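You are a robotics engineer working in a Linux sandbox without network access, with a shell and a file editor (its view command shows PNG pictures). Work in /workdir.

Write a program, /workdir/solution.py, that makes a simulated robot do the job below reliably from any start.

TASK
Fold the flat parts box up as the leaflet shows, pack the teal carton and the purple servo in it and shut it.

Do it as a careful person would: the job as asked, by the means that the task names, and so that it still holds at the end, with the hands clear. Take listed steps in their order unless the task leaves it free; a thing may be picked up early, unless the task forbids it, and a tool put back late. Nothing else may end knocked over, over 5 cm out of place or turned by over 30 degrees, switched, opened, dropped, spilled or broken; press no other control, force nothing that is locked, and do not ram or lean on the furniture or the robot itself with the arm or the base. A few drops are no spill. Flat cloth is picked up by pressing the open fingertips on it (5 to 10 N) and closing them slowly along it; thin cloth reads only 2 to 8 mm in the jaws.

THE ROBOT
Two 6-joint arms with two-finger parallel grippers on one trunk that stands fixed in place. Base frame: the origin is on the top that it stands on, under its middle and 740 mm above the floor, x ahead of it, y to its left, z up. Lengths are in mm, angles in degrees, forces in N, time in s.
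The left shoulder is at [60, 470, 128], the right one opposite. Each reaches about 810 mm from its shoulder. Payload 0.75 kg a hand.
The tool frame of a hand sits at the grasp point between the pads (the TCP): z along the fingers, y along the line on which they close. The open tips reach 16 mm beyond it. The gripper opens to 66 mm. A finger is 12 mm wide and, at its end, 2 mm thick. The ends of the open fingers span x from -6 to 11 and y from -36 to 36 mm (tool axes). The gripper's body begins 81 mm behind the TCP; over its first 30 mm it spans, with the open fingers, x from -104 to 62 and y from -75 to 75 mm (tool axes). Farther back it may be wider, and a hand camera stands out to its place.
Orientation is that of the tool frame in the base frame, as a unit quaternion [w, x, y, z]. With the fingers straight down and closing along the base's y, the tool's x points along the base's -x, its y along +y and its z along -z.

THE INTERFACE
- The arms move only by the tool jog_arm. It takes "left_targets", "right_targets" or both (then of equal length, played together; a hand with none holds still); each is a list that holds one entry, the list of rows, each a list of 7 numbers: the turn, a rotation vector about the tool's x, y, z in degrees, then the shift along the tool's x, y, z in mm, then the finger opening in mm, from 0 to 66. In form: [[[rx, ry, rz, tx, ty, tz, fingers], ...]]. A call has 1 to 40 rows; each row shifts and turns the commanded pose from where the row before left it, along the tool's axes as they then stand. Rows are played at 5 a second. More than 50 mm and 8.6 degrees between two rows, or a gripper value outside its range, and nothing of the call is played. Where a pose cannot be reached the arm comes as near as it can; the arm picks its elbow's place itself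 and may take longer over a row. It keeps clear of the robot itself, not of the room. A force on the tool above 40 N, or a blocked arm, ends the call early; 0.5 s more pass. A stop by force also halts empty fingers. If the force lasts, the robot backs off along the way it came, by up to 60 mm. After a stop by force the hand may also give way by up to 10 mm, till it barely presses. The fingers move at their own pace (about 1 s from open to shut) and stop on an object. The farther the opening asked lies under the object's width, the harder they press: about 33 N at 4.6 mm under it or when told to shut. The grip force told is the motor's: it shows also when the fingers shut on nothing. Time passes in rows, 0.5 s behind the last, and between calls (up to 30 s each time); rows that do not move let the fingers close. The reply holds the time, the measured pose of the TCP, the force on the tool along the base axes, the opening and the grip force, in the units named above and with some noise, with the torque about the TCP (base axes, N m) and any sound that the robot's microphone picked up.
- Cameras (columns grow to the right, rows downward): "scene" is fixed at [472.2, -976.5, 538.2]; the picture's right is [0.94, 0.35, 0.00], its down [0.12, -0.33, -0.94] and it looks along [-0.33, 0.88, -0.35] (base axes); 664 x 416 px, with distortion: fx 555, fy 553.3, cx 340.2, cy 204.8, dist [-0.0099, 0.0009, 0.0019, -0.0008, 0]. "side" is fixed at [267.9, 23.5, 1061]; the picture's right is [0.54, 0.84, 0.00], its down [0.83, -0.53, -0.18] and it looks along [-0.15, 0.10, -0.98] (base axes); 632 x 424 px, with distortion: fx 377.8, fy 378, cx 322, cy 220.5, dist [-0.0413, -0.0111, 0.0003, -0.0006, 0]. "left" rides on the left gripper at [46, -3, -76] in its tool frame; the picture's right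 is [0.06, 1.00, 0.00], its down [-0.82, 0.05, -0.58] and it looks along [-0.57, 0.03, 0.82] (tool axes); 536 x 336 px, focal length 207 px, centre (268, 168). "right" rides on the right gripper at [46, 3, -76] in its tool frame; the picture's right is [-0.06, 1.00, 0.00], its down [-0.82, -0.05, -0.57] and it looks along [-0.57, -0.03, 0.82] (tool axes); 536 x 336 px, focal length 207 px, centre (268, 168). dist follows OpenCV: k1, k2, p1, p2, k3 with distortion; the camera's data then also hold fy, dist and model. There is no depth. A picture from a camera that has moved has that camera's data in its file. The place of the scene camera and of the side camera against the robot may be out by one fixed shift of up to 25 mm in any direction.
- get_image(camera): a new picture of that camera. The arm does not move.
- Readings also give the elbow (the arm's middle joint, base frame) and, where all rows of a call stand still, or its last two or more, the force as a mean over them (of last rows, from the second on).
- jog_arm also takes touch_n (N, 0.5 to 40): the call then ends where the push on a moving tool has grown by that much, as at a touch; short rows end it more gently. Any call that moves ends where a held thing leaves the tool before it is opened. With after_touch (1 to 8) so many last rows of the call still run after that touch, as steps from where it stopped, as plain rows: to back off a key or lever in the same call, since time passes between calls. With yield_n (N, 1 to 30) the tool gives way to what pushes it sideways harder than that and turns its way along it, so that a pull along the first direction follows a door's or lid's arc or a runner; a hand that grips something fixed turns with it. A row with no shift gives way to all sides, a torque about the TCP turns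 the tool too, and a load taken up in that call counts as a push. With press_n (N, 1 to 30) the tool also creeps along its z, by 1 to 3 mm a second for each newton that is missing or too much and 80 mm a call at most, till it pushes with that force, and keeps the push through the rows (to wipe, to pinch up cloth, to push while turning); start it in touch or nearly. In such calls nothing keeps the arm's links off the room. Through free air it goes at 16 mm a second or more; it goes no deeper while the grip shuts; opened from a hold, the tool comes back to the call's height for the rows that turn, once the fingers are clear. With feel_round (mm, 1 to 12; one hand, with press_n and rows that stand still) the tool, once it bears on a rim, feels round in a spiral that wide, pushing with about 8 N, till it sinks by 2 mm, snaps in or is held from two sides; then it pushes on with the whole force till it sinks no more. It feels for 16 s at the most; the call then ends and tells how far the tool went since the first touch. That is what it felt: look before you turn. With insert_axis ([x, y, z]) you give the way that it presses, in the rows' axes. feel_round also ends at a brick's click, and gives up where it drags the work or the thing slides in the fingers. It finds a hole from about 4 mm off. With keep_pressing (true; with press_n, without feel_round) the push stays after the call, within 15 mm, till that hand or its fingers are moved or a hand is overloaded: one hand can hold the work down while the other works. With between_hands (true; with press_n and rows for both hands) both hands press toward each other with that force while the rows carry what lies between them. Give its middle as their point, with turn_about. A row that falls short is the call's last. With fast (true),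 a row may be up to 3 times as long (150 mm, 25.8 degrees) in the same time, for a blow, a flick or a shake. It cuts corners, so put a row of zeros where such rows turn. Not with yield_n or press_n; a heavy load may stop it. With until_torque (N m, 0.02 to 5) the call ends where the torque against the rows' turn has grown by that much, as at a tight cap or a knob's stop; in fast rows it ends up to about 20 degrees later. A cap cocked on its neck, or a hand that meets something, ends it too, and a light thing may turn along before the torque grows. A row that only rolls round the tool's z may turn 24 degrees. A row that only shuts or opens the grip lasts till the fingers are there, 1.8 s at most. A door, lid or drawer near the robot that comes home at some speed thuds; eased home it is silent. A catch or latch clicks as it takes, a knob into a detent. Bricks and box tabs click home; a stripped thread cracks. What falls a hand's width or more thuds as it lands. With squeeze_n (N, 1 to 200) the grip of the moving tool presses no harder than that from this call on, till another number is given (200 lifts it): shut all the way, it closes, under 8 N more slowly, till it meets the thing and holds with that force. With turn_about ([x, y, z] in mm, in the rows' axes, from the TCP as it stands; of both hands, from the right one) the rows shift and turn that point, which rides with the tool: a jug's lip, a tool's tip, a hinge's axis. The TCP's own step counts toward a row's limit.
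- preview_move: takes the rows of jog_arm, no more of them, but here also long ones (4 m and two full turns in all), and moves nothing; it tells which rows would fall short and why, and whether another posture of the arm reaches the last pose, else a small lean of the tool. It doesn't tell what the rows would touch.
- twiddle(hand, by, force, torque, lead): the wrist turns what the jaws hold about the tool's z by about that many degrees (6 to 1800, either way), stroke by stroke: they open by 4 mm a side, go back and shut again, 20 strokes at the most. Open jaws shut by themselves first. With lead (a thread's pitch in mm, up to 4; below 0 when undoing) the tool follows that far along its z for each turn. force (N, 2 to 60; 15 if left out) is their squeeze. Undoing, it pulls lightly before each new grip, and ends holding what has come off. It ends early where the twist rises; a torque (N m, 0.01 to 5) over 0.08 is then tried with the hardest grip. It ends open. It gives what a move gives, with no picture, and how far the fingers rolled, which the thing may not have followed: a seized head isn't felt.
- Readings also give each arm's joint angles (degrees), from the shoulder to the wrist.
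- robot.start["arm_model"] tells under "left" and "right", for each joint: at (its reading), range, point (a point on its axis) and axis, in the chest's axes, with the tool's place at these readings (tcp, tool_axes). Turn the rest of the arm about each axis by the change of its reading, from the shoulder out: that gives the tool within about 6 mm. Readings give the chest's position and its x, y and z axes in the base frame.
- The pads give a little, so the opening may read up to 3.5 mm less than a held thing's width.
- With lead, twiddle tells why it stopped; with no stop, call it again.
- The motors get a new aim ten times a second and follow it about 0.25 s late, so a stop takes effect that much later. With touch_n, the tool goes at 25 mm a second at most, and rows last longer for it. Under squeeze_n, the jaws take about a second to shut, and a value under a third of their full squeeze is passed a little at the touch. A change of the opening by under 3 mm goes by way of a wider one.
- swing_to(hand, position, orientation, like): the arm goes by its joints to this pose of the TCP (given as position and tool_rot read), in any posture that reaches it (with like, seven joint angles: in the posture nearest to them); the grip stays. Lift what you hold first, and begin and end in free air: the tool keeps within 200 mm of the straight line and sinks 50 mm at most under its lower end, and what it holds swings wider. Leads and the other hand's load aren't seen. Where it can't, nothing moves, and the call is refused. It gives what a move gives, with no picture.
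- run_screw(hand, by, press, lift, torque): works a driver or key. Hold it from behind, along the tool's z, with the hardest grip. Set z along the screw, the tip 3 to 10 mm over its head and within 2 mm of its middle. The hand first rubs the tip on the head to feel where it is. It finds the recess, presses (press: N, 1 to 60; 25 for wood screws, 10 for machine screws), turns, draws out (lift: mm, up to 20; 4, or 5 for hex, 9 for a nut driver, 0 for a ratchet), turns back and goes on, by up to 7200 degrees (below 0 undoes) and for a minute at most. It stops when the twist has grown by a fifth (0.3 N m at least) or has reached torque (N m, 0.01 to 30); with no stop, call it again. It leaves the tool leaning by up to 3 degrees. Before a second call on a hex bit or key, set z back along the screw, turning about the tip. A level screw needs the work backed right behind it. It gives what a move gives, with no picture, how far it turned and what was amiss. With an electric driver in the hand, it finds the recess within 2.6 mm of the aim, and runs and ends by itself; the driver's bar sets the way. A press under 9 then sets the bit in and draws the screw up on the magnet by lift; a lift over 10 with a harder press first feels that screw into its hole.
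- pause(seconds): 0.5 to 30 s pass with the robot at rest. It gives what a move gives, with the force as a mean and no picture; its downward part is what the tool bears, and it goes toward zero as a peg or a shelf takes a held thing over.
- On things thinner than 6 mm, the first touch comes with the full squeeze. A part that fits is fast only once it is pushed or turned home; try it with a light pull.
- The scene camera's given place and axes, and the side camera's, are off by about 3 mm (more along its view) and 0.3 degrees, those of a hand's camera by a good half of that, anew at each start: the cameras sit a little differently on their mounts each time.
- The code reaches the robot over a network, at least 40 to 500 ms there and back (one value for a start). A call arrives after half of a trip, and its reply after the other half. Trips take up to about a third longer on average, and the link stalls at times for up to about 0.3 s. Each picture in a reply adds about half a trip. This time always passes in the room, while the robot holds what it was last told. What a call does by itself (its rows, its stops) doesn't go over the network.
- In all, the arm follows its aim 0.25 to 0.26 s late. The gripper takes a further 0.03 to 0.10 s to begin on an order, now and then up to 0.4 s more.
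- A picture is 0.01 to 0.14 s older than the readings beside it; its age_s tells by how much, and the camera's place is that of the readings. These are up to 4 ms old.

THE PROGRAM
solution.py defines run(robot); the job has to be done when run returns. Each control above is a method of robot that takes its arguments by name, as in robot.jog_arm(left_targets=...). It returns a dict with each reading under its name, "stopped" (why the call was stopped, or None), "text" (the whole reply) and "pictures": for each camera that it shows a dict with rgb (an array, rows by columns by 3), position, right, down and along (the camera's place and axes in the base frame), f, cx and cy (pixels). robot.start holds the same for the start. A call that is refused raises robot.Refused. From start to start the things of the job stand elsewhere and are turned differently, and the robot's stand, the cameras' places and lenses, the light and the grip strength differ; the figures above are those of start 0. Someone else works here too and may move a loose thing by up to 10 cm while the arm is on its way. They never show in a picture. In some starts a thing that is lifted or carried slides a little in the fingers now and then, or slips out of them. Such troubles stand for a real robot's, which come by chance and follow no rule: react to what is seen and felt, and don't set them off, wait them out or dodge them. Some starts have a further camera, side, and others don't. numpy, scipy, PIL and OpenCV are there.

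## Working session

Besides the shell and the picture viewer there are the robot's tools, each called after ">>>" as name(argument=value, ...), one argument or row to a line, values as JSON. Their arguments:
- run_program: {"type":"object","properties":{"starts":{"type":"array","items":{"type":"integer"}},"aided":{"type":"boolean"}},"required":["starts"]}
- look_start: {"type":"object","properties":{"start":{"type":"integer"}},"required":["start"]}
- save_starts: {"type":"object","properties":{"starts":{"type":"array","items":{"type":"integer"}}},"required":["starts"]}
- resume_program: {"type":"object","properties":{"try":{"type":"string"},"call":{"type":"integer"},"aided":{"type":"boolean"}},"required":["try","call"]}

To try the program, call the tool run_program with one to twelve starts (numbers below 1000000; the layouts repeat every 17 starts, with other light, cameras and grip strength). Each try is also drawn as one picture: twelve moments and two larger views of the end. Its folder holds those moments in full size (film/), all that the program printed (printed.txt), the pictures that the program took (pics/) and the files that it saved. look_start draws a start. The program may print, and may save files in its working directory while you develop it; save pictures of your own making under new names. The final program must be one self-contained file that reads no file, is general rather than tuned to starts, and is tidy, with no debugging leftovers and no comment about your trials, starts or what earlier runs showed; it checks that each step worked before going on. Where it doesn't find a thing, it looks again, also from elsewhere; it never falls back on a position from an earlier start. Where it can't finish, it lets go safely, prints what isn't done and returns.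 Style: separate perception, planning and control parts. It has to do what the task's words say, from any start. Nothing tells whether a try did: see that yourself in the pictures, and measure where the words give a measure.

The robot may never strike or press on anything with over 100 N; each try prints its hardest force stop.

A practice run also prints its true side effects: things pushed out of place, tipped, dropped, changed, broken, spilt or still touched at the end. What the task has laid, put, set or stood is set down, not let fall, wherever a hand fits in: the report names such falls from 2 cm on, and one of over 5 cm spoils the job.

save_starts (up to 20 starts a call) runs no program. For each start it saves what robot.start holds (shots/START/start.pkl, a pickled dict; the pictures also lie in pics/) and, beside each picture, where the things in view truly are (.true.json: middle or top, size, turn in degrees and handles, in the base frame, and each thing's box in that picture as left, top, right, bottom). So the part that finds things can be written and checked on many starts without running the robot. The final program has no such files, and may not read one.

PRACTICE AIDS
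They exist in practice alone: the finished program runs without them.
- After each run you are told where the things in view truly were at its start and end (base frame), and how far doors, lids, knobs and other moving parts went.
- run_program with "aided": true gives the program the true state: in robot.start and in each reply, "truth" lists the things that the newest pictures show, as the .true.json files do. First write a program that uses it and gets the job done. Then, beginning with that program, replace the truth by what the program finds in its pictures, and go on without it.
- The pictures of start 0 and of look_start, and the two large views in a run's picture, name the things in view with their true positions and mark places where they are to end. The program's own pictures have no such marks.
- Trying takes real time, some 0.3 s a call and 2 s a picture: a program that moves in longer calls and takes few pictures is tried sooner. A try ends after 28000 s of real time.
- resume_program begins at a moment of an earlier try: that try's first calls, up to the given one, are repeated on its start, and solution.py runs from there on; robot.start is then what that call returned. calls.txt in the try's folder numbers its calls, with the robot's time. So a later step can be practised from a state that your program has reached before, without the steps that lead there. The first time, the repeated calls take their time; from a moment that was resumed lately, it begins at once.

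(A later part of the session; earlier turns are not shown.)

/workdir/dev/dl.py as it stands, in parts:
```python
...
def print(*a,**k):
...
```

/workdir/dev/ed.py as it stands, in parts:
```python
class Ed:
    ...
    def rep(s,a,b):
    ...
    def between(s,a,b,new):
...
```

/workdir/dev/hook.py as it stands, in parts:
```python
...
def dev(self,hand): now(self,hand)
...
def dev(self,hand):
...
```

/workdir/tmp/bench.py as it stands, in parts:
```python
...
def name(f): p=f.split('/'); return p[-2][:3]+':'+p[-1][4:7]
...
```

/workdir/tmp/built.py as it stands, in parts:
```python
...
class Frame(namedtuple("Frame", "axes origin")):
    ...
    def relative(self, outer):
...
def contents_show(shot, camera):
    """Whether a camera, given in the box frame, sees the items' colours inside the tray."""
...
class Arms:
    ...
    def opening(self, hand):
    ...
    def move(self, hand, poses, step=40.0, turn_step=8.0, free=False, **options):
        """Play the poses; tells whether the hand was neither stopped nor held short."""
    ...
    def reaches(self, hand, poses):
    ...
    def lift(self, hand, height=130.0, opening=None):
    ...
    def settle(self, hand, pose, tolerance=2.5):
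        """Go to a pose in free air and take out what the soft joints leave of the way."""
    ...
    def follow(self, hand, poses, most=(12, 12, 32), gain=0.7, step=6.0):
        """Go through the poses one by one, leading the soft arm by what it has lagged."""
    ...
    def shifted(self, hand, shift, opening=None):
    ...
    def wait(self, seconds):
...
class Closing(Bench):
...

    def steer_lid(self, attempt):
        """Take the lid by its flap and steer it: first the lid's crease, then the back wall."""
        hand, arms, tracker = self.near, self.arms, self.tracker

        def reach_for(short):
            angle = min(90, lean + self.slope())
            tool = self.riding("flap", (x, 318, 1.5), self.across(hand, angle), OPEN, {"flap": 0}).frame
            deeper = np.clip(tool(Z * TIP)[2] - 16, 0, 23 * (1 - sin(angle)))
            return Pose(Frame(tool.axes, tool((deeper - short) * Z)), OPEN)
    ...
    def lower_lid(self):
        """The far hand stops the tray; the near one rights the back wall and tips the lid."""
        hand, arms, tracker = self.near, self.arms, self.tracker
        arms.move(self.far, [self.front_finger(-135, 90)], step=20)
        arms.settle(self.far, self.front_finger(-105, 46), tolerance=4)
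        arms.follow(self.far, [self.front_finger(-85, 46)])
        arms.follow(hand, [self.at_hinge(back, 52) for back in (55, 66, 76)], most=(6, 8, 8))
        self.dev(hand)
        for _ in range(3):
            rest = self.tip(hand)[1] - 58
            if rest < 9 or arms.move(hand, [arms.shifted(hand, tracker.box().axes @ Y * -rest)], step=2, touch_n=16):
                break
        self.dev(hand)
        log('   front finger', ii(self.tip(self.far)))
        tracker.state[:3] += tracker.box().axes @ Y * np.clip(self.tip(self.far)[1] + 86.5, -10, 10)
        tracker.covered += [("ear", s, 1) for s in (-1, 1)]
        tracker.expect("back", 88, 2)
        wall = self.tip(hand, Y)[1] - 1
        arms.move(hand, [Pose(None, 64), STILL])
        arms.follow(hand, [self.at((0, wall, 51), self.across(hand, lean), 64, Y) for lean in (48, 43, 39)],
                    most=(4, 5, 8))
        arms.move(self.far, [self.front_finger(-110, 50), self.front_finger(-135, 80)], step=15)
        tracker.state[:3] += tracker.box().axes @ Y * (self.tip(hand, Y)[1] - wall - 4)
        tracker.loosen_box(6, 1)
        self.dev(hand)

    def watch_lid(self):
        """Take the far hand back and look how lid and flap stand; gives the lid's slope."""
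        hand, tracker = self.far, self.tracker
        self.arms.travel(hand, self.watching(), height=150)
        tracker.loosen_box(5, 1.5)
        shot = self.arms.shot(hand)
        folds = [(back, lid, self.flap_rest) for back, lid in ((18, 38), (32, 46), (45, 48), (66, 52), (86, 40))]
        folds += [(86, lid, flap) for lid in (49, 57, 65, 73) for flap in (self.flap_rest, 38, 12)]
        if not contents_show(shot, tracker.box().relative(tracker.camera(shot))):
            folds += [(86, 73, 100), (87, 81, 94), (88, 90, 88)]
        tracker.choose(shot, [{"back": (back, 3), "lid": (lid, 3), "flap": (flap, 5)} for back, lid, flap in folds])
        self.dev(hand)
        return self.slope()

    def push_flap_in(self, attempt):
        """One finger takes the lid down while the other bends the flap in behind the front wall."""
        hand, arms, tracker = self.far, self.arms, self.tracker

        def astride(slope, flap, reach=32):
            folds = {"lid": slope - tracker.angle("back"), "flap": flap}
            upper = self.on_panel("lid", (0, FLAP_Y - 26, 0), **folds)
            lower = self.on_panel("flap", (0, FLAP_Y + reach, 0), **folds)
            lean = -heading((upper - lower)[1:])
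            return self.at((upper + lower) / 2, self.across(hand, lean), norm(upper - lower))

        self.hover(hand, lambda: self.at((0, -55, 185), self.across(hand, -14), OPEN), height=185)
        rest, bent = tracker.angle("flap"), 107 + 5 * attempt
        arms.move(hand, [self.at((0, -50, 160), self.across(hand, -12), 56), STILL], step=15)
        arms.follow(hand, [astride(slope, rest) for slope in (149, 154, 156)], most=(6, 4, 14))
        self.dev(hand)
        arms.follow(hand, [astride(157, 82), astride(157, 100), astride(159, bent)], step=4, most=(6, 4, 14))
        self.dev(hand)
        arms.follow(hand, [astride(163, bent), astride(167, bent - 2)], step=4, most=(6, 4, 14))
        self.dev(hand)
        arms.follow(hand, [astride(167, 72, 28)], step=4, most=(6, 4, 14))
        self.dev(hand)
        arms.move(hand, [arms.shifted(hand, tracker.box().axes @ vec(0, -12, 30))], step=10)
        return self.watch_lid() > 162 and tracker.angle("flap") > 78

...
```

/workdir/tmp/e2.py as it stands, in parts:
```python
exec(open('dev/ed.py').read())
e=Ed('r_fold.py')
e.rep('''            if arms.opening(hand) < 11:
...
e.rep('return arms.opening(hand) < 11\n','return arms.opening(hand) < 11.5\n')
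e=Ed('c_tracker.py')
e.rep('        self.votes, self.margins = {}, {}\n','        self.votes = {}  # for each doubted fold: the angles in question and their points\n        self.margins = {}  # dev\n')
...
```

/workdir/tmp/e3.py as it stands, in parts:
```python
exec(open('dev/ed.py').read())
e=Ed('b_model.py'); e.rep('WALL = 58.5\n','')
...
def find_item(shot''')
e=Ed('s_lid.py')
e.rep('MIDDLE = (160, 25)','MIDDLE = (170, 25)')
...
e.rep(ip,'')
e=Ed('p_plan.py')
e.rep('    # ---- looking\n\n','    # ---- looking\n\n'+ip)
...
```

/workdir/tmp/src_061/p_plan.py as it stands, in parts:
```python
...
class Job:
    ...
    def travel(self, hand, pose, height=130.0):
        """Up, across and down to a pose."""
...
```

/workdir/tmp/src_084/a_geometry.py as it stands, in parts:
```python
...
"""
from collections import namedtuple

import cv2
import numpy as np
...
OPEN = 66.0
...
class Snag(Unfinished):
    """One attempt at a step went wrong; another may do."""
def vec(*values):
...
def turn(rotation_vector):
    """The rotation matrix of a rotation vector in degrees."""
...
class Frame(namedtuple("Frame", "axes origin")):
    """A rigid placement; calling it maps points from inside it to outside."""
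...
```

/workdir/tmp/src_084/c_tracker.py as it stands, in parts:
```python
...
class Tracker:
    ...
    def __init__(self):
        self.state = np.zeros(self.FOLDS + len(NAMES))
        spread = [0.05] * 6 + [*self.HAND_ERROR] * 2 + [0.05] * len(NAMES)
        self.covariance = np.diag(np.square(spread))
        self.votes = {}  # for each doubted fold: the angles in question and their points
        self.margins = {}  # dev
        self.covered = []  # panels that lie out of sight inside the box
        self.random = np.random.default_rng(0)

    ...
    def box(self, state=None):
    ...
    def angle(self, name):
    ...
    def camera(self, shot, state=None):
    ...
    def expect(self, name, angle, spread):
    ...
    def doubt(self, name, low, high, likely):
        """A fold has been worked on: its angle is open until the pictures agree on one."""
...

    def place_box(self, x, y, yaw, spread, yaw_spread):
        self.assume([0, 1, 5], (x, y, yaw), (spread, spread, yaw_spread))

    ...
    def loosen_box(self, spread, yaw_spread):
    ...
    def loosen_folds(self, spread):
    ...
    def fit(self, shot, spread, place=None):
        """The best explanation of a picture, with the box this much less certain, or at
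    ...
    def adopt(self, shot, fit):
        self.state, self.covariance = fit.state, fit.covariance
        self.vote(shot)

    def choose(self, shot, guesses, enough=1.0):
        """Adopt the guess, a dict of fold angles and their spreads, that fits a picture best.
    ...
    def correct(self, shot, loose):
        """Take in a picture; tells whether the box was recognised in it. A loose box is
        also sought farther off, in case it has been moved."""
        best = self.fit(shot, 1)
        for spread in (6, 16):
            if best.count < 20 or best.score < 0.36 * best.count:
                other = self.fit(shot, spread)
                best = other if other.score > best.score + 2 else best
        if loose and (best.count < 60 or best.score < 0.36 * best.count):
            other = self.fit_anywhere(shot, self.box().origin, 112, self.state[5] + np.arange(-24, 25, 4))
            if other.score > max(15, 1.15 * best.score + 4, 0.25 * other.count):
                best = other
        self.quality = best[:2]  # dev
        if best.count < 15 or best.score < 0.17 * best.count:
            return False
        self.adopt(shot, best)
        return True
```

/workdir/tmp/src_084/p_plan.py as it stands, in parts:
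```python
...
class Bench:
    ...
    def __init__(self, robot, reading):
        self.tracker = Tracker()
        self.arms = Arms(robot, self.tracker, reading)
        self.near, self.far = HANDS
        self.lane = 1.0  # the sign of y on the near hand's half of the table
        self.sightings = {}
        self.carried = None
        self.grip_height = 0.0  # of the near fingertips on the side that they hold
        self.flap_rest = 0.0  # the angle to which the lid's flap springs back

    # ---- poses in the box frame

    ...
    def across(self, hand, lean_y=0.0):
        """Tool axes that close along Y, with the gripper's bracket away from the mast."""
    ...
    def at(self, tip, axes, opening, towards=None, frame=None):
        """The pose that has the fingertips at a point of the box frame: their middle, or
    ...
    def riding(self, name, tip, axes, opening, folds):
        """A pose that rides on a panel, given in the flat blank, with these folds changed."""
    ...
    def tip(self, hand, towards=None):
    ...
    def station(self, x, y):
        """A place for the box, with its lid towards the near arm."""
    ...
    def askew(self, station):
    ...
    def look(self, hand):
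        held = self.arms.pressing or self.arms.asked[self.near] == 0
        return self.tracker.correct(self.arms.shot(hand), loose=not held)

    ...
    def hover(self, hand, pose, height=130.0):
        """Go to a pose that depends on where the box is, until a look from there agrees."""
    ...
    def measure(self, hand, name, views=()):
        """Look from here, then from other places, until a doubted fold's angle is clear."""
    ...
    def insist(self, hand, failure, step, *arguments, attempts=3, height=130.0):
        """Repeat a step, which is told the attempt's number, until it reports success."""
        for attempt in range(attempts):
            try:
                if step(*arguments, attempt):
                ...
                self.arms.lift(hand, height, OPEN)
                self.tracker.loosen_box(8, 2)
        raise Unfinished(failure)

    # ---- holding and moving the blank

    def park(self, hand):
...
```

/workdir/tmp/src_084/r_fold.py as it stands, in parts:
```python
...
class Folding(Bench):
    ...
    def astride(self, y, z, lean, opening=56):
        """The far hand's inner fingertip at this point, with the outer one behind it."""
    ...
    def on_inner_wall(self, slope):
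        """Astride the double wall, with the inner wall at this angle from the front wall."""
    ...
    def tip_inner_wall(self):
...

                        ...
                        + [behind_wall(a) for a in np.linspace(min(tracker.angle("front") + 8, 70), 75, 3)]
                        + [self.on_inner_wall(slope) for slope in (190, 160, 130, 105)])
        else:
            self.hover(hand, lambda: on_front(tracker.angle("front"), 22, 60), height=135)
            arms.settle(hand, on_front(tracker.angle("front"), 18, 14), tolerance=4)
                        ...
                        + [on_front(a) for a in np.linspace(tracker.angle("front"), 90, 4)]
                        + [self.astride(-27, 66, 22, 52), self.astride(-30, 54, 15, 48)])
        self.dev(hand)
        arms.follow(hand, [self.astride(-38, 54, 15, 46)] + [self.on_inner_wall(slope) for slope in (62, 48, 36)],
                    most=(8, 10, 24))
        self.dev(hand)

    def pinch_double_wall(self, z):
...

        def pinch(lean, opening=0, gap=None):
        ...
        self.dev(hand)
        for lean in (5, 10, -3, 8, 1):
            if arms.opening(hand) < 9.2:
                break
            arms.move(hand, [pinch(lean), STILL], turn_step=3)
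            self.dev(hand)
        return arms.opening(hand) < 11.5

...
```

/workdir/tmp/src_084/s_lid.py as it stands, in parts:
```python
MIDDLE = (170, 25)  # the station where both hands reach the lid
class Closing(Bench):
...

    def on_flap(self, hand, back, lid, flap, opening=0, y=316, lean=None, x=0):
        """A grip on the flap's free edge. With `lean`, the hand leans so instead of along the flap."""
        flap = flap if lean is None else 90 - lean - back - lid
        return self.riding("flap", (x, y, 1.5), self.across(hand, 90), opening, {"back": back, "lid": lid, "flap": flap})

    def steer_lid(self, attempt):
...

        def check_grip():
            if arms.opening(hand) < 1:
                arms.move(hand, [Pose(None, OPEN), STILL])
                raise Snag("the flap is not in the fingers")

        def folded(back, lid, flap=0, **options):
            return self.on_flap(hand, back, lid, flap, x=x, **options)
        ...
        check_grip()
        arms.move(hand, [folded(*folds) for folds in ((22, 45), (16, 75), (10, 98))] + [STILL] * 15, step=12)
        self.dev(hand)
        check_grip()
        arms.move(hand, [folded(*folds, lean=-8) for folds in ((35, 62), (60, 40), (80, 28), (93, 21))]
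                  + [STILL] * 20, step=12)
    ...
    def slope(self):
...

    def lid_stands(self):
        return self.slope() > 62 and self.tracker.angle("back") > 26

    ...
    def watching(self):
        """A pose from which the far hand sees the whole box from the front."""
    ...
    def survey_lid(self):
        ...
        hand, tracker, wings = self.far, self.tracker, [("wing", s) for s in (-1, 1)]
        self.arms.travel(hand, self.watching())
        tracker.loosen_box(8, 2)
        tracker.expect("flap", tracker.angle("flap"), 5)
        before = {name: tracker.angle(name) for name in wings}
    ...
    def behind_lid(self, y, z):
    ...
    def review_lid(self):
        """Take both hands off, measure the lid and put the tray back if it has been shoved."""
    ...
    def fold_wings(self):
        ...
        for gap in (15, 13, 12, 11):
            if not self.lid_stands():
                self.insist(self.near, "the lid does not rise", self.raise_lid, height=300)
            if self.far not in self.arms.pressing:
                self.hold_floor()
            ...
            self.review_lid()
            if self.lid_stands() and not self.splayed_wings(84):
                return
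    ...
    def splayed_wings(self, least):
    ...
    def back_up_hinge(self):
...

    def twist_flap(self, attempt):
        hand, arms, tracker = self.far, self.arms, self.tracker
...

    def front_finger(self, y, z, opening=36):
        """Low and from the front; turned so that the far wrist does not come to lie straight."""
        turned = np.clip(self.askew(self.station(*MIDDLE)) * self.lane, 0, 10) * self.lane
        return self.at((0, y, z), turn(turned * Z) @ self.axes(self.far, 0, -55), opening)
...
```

View /workdir/tmp/m.png

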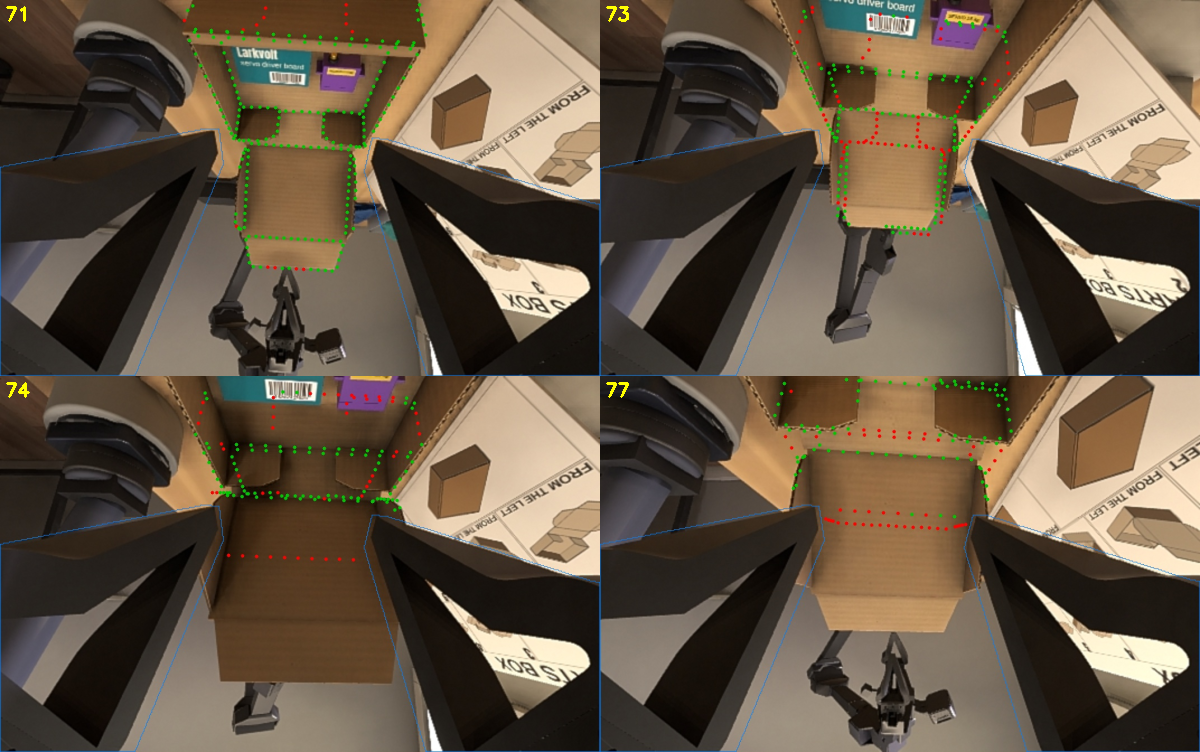

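```bash
cd /workdir; head -14 src/a_geometry.py; cat > tmp/e1.py <<'E'
exec(open('dev/ed.py').read())
e=Ed('a_geometry.py')
e.rep("from collections import namedtuple\n","from collections import namedtuple\nfrom contextlib import contextmanager\n")
e=Ed('c_tracker.py')
e.rep("""        self.random = np""","""        self.agreement = 0.0  # between the model and the last picture, as a score for each piece
        self.random = np""")
e.rep("""    def place_box(self""",'''    @contextmanager
    def ignoring(self, name):
        """Leave a panel, and what hangs on it, out of the matching for a while."""
        self.covered.append(name)
        try:
            yield
        finally:
            self.covered.remove(name)

    def place_box(self''')
e.rep("""        self.state, self.covariance = fit.state, fit.covariance
""","""        self.state, self.covariance = fit.state, fit.covariance
        self.agreement = fit.score / max(fit.count, 1)
""")
e=Ed('p_plan.py')
e.rep("""springs back
""","""springs back
        self.hinge_held = False
""")
e.rep("held = self.arms.pressing or self.arms.asked[self.near] == 0","held = self.arms.pressing or self.arms.asked[self.near] == 0 or self.hinge_held")
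e=Ed('r_fold.py')
e.rep("""        for lean in (5, 10, -3, 8, 1):
            if arms.opening(hand) < 9.2:
                break
            arms.move(hand, [pinch(lean), STILL], turn_step=3)
            self.dev(hand)
""","""        for leans in ((5, 10, -3), (9, -4)):
            for lean in leans:
                arms.move(hand, [pinch(lean), STILL], turn_step=3)
                self.dev(hand)
            if arms.clicks:
                break
""")
e.rep("""                        + [self.on_inner_wall(slope) for slope in (190, 160, 130, 105)])
""","""                        + [self.on_inner_wall(slope) for slope in (190, 160, 130, 105)])
            down = [self.astride(-38, 54, 15, 46)] + [self.on_inner_wall(slope) for slope in (62, 48, 36)]
""")
e.rep("""[self.astride(-27, 66, 22, 52), self.astride(-30, 54, 15, 48)])
""","""[self.astride(-31, 70, 22, 50), self.astride(-39, 58, 15, 42)])
            down = [self.astride(*place) for place in ((-43, 48, 12, 39), (-47, 39, 10, 36), (-52, 31, 8, 36))]
""")
e.rep("""        arms.follow(hand, [self.astride(-38, 54, 15, 46)] + [self.on_inner_wall(slope) for slope in (62, 48, 36)],
                    most=(8, 10, 24))
""","""        arms.follow(hand, down, most=(8, 10, 24))
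""")
e=Ed('s_lid.py')
e.rep("y=316, lean=None, x=0):","y=316, lean=None, x=0, skew=0):")
e.rep("""        return self.riding("flap", (x, y, 1.5), self.across(hand, 90), opening, {"back": back, "lid": lid, "flap": flap})
""","""        axes = self.across(hand, 90) @ turn(skew * Y)
        return self.riding("flap", (x, y, 1.5), axes, opening, {"back": back, "lid": lid, "flap": flap})
""")
e.rep("""        arms.move(hand, [folded(*folds) for folds in ((22, 45), (16, 75), (10, 98))] + [STILL] * 15, step=12)
""","""        depth = np.interp(self.slope(), (25, 60), (303, 314))
        arms.move(hand, [folded(*folds, y=depth) for folds in ((22, 45), (16, 75), (10, 98))] + [STILL] * 15, step=12)
""")
e.rep("[folded(*folds, lean=-8) for","[folded(*folds, y=314, lean=-8) for")
e.rep("""    def lid_stands(self):
        return self.slope() > 62 and""","""    def lid_stands(self, least=64):
        return self.slope() > least and""")
e.rep("""            if not self.lid_stands():
                self.insist(self.near, "the lid does not rise", self.raise_lid, height=300)
            if self.far""","""            if not self.lid_stands(73):
                self.insist(self.near, "the lid does not rise", self.raise_lid, height=300)
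            if self.splayed_wings(84) and self.far""")
e.rep("if self.lid_stands() and not self.splayed_wings(84):","if self.lid_stands(73) and not self.splayed_wings(84):")
e.rep("""        self.arms.travel(hand, self.watching())
        tracker.loosen_box(8, 2)
""","""        tracker.loosen_box(8, 2)
        with tracker.ignoring("back"):
            self.hover(hand, self.watching)
        tracker.loosen_box(5, 1.5)
""")
e.between("    def twist_flap(self","    def front_finger",'''    def yaw_towards_far_arm(self):
        """By so much the box is turned into the far arm's plane, where its wrist would lie straight."""
        return self.askew(self.station(*MIDDLE)) * self.lane

    def measure_flap(self, likely):
        self.tracker.loosen_folds(2)
        self.tracker.doubt("flap", -15, 100, likely)
        self.arms.travel(self.far, self.watching(), height=200)
        self.flap_rest = self.measure(self.far, "flap")

    def twist_flap(self, slope):
        """Grip the flap from the front and turn it down, while the lid leans back to this slope."""
        hand, arms, tracker = self.far, self.arms, self.tracker
        self.hover(hand, lambda: self.at((0, -40, 230), self.across(hand, -45), OPEN), height=200)
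        back, lid, start = (tracker.angle(name) for name in ("back", "lid", "flap"))
        skew, upright = np.clip(self.yaw_towards_far_arm() + 3, 0, 12), max(lid, 84 - back)

        def reach_for(y, short):
            axes = self.across(hand, back + lid + start + lean) @ turn(skew * Y)
            tool = self.riding("flap", (0, y, 1.5), axes, OPEN, {}).frame
            return Pose(Frame(tool.axes, tool(-short * Z)), OPEN)

        def folded(*folds, **options):
            return self.on_flap(hand, back, *folds, skew=skew, **options)

        for lean in -np.clip(back + lid + start - 90, (38, 43, 48), 75):
            if arms.reaches(hand, [reach_for(322, 60), reach_for(316, -4)]):
                break
        arms.move(hand, [reach_for(322, 60), STILL], step=20)
        arms.follow(hand, [reach_for(322, 32), reach_for(316, 0)], step=12)
        self.dev(hand)
        arms.move(hand, [folded(upright, 0, lean=lean), STILL], step=5)
        self.dev(hand)
        self.check_flap_grip(hand)
        way = np.linspace((upright, lean), (slope - back, -105), 7)
        arms.move(hand, [folded(led_back, 0, lean=leaning) for led_back, leaning in way], step=10, turn_step=4)
        self.dev(hand)
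        arms.wait(6)
        lid = min(lid, 88 - back)
        arms.move(hand, [folded(lid - less, flap) for less, flap in ((10, 105), (5, 85), (2, 68))], step=12, turn_step=4)
        arms.move(hand, [Pose(None, 46), STILL, folded(lid, 66, opening=46, y=375)], step=12)
        tracker.loosen_box(10, 3)

    def release_hinge(self):
        self.hinge_held = False
        if self.tip(self.near)[2] < 110:
            self.arms.move(self.near, [self.arms.shifted(self.near, self.tracker.box().axes @ vec(0, 70, 25))], step=8)

    def free_lid(self):
        """Let the lid spring up and find out how it stands."""
        tracker = self.tracker
        self.release_hinge()
        self.arms.move(self.near, [self.behind_lid(215, 170), self.behind_lid(215, 250), STILL], step=20, free=True)
        tracker.expect("back", 45, 5)
        tracker.expect("lid", 45, 5)
        with tracker.ignoring("flap"):
            self.review_lid()
            if not self.lid_stands():
                self.insist(self.near, "the lid does not rise", self.raise_lid, height=300)
                self.review_lid()
        self.measure_flap(min(tracker.angle("flap"), 70))

    def fold_flap(self, attempt):
        if attempt:
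            self.free_lid()
        self.back_up_hinge()
        if self.flap_rest < 62:
            self.twist_flap(66 - 3 * attempt)
            self.measure_flap(64)
        return self.tracker.agreement > 0.3 and self.flap_rest > 57 - 4 * attempt

    def bend_flap(self):
        self.insist(self.far, "the lid's flap is not folded", self.fold_flap, attempts=4, height=260)

''')
e.rep("np.clip(self.askew(self.station(*MIDDLE)) * self.lane, 0, 10)","np.clip(self.yaw_towards_far_arm(), 0, 10)")
e.rep("""        def check_grip():
            if arms.opening(hand) < 1:
                arms.move(hand, [Pose(None, OPEN), STILL])
                raise Snag("the flap is not in the fingers")

""","")
e.s=e.s.replace("        check_grip()\n","        self.check_flap_grip(hand)\n") if hasattr(e,'s') else None
E
cat dev/ed.py
```

```text
"""Fold the flat parts box, pack the teal carton and the purple servo, and shut the lid.

Parts: geometry, box model, perception, control, planning.
Lengths are in mm, angles in degrees, forces in N.
"""
from collections import namedtuple

import cv2
import numpy as np
from scipy.ndimage import gaussian_filter1d, minimum_filter1d
from scipy.spatial.transform import Rotation

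# ======================================================================================
# Geometry
class Ed:
    def __init__(s,name): s.p='/workdir/src/'+name; s.s=open(s.p).read()
    def rep(s,a,b):
        assert s.s.count(a)==1,(s.s.count(a),a); s.s=s.s.replace(a,b); open(s.p,'w').write(s.s)
    def between(s,a,b,new):
        assert s.s.count(a)==1,(s.s.count(a),a)
        i=s.s.index(a); j=s.s.index(b,i+1) if b else len(s.s); s.s=s.s[:i]+new+s.s[j:]; open(s.p,'w').write(s.s)
```

```bash
cd /workdir; cat >> tmp/e1.py <<'E'
e.rep("    def steer_lid(self",'''    def check_flap_grip(self, hand):
        if self.arms.opening(hand) < 1:
            self.arms.move(hand, [Pose(None, OPEN), STILL])
            raise Snag("the flap is not in the fingers")

    def steer_lid(self''')
e.rep("""        tracker.loosen_box(6, 1)
""","""        tracker.loosen_box(6, 1)
        self.hinge_held = True
""")
e.rep("""        tracker.covered += [("ear", s, 1) for s in (-1, 1)]
""","""        tracker.covered = [name for name in NAMES if name[0] == "ear"]
""")
e.between("    def watch_lid(self","    def push_flap_in",'''    def lid_stays_down(self):
        """Take the far hand back and look how lid and flap stand. Only a flap that is tucked
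        in keeps the lid so low that it hides the contents."""
        hand, tracker = self.far, self.tracker
        self.arms.travel(hand, self.watching(), height=150)
        tracker.loosen_box(7, 1.5)
        shot = self.arms.shot(hand)
        down = not contents_show(shot, tracker.box().relative(tracker.camera(shot)))
        if down:
            folds = [(88, 79, 95), (88, 85, 92), (88, 91, 88)]
        elif self.hinge_held:
            folds = [(88, lid, flap) for lid in (42, 50, 57, 64) for flap in (self.flap_rest, 38, 12)]
        else:
            return False
        tracker.choose(shot, [{"back": (back, 1.4), "lid": (lid, 3), "flap": (flap, 5)} for back, lid, flap in folds])
        self.dev(hand)
        return down

''')
e.between("        arms.follow(hand, [astride(167, 72, 28)]",None,'''        arms.follow(hand, [astride(168, 72, 28), astride(173, 20, 22)], step=4, most=(6, 4, 14))
        self.dev(hand)
        arms.move(hand, [arms.shifted(hand, tracker.box().axes @ vec(0, -8, 30))], step=10)

    def lower_anew(self):
        self.free_lid()
        self.bend_flap()
        self.lower_lid()

    def tuck_flap(self):
        def tuck(attempt):
            if self.slope() < 130 or self.tracker.angle("flap") < 44 or attempt == 3:
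                self.lower_anew()
                self.lid_stays_down()
            self.push_flap_in(attempt % 3)
            return self.lid_stays_down()

        self.lid_stays_down()
        self.insist(self.far, "the flap is not tucked in", tuck, attempts=5)

    def press_lid(self, attempt):
        hand, arms = self.far, self.arms
        axes = self.axes(hand, 0, -25)
        arms.settle(hand, self.at((0, -55, 125), axes, 36), tolerance=4)
        arms.follow(hand, [self.at((0, -55, z), axes, 36) for z in (90, 78, 68, 62 - 2 * attempt)], step=5)
        self.dev(hand)
        self.release_hinge()
        arms.move(self.near, [self.behind_lid(215, 170)], step=20, free=True)
        arms.wait(2)
        arms.lift(hand, 115)
        if self.lid_stays_down():
            return self.slope() > 175 - 4 * attempt
        self.lower_anew()
        self.tuck_flap()
        return False

    def shut_lid(self):
        self.insist(self.far, "the lid is not shut", self.press_lid, attempts=4)
        self.dev(self.far)
''')
e=Ed('c_tracker.py')
e.rep("""        self.agreement = fit.score / max(fit.count, 1)
""","")
e.rep("""        self.quality = best[:2]  # dev
""","""        self.quality = best[:2]  # dev
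        self.agreement = best.score / max(best.count, 1)
""")
E
python3 tmp/e1.py && python3 -c "exec(open('dev/hook.py').read()); print(NAMES)"; rm -f log.txt; grep -n "check_grip\|watch_lid\|open_again" src/*; cat solution.py
```

```text
['floor', ('side', -1), ('ear', -1, -1), ('ear', -1, 1), ('side', 1), ('ear', 1, -1), ('ear', 1, 1), 'front', 'top', 'inner', 'back', 'lid', 'flap', ('wing', -1), ('wing', 1)]
exec(open('/workdir/dev/hook.py').read())
def run(robot):
    G['maxfails']=30; G['quiet']=1
    j=begin(robot)
    stages(j,*span()); peek(j,'scene')
```

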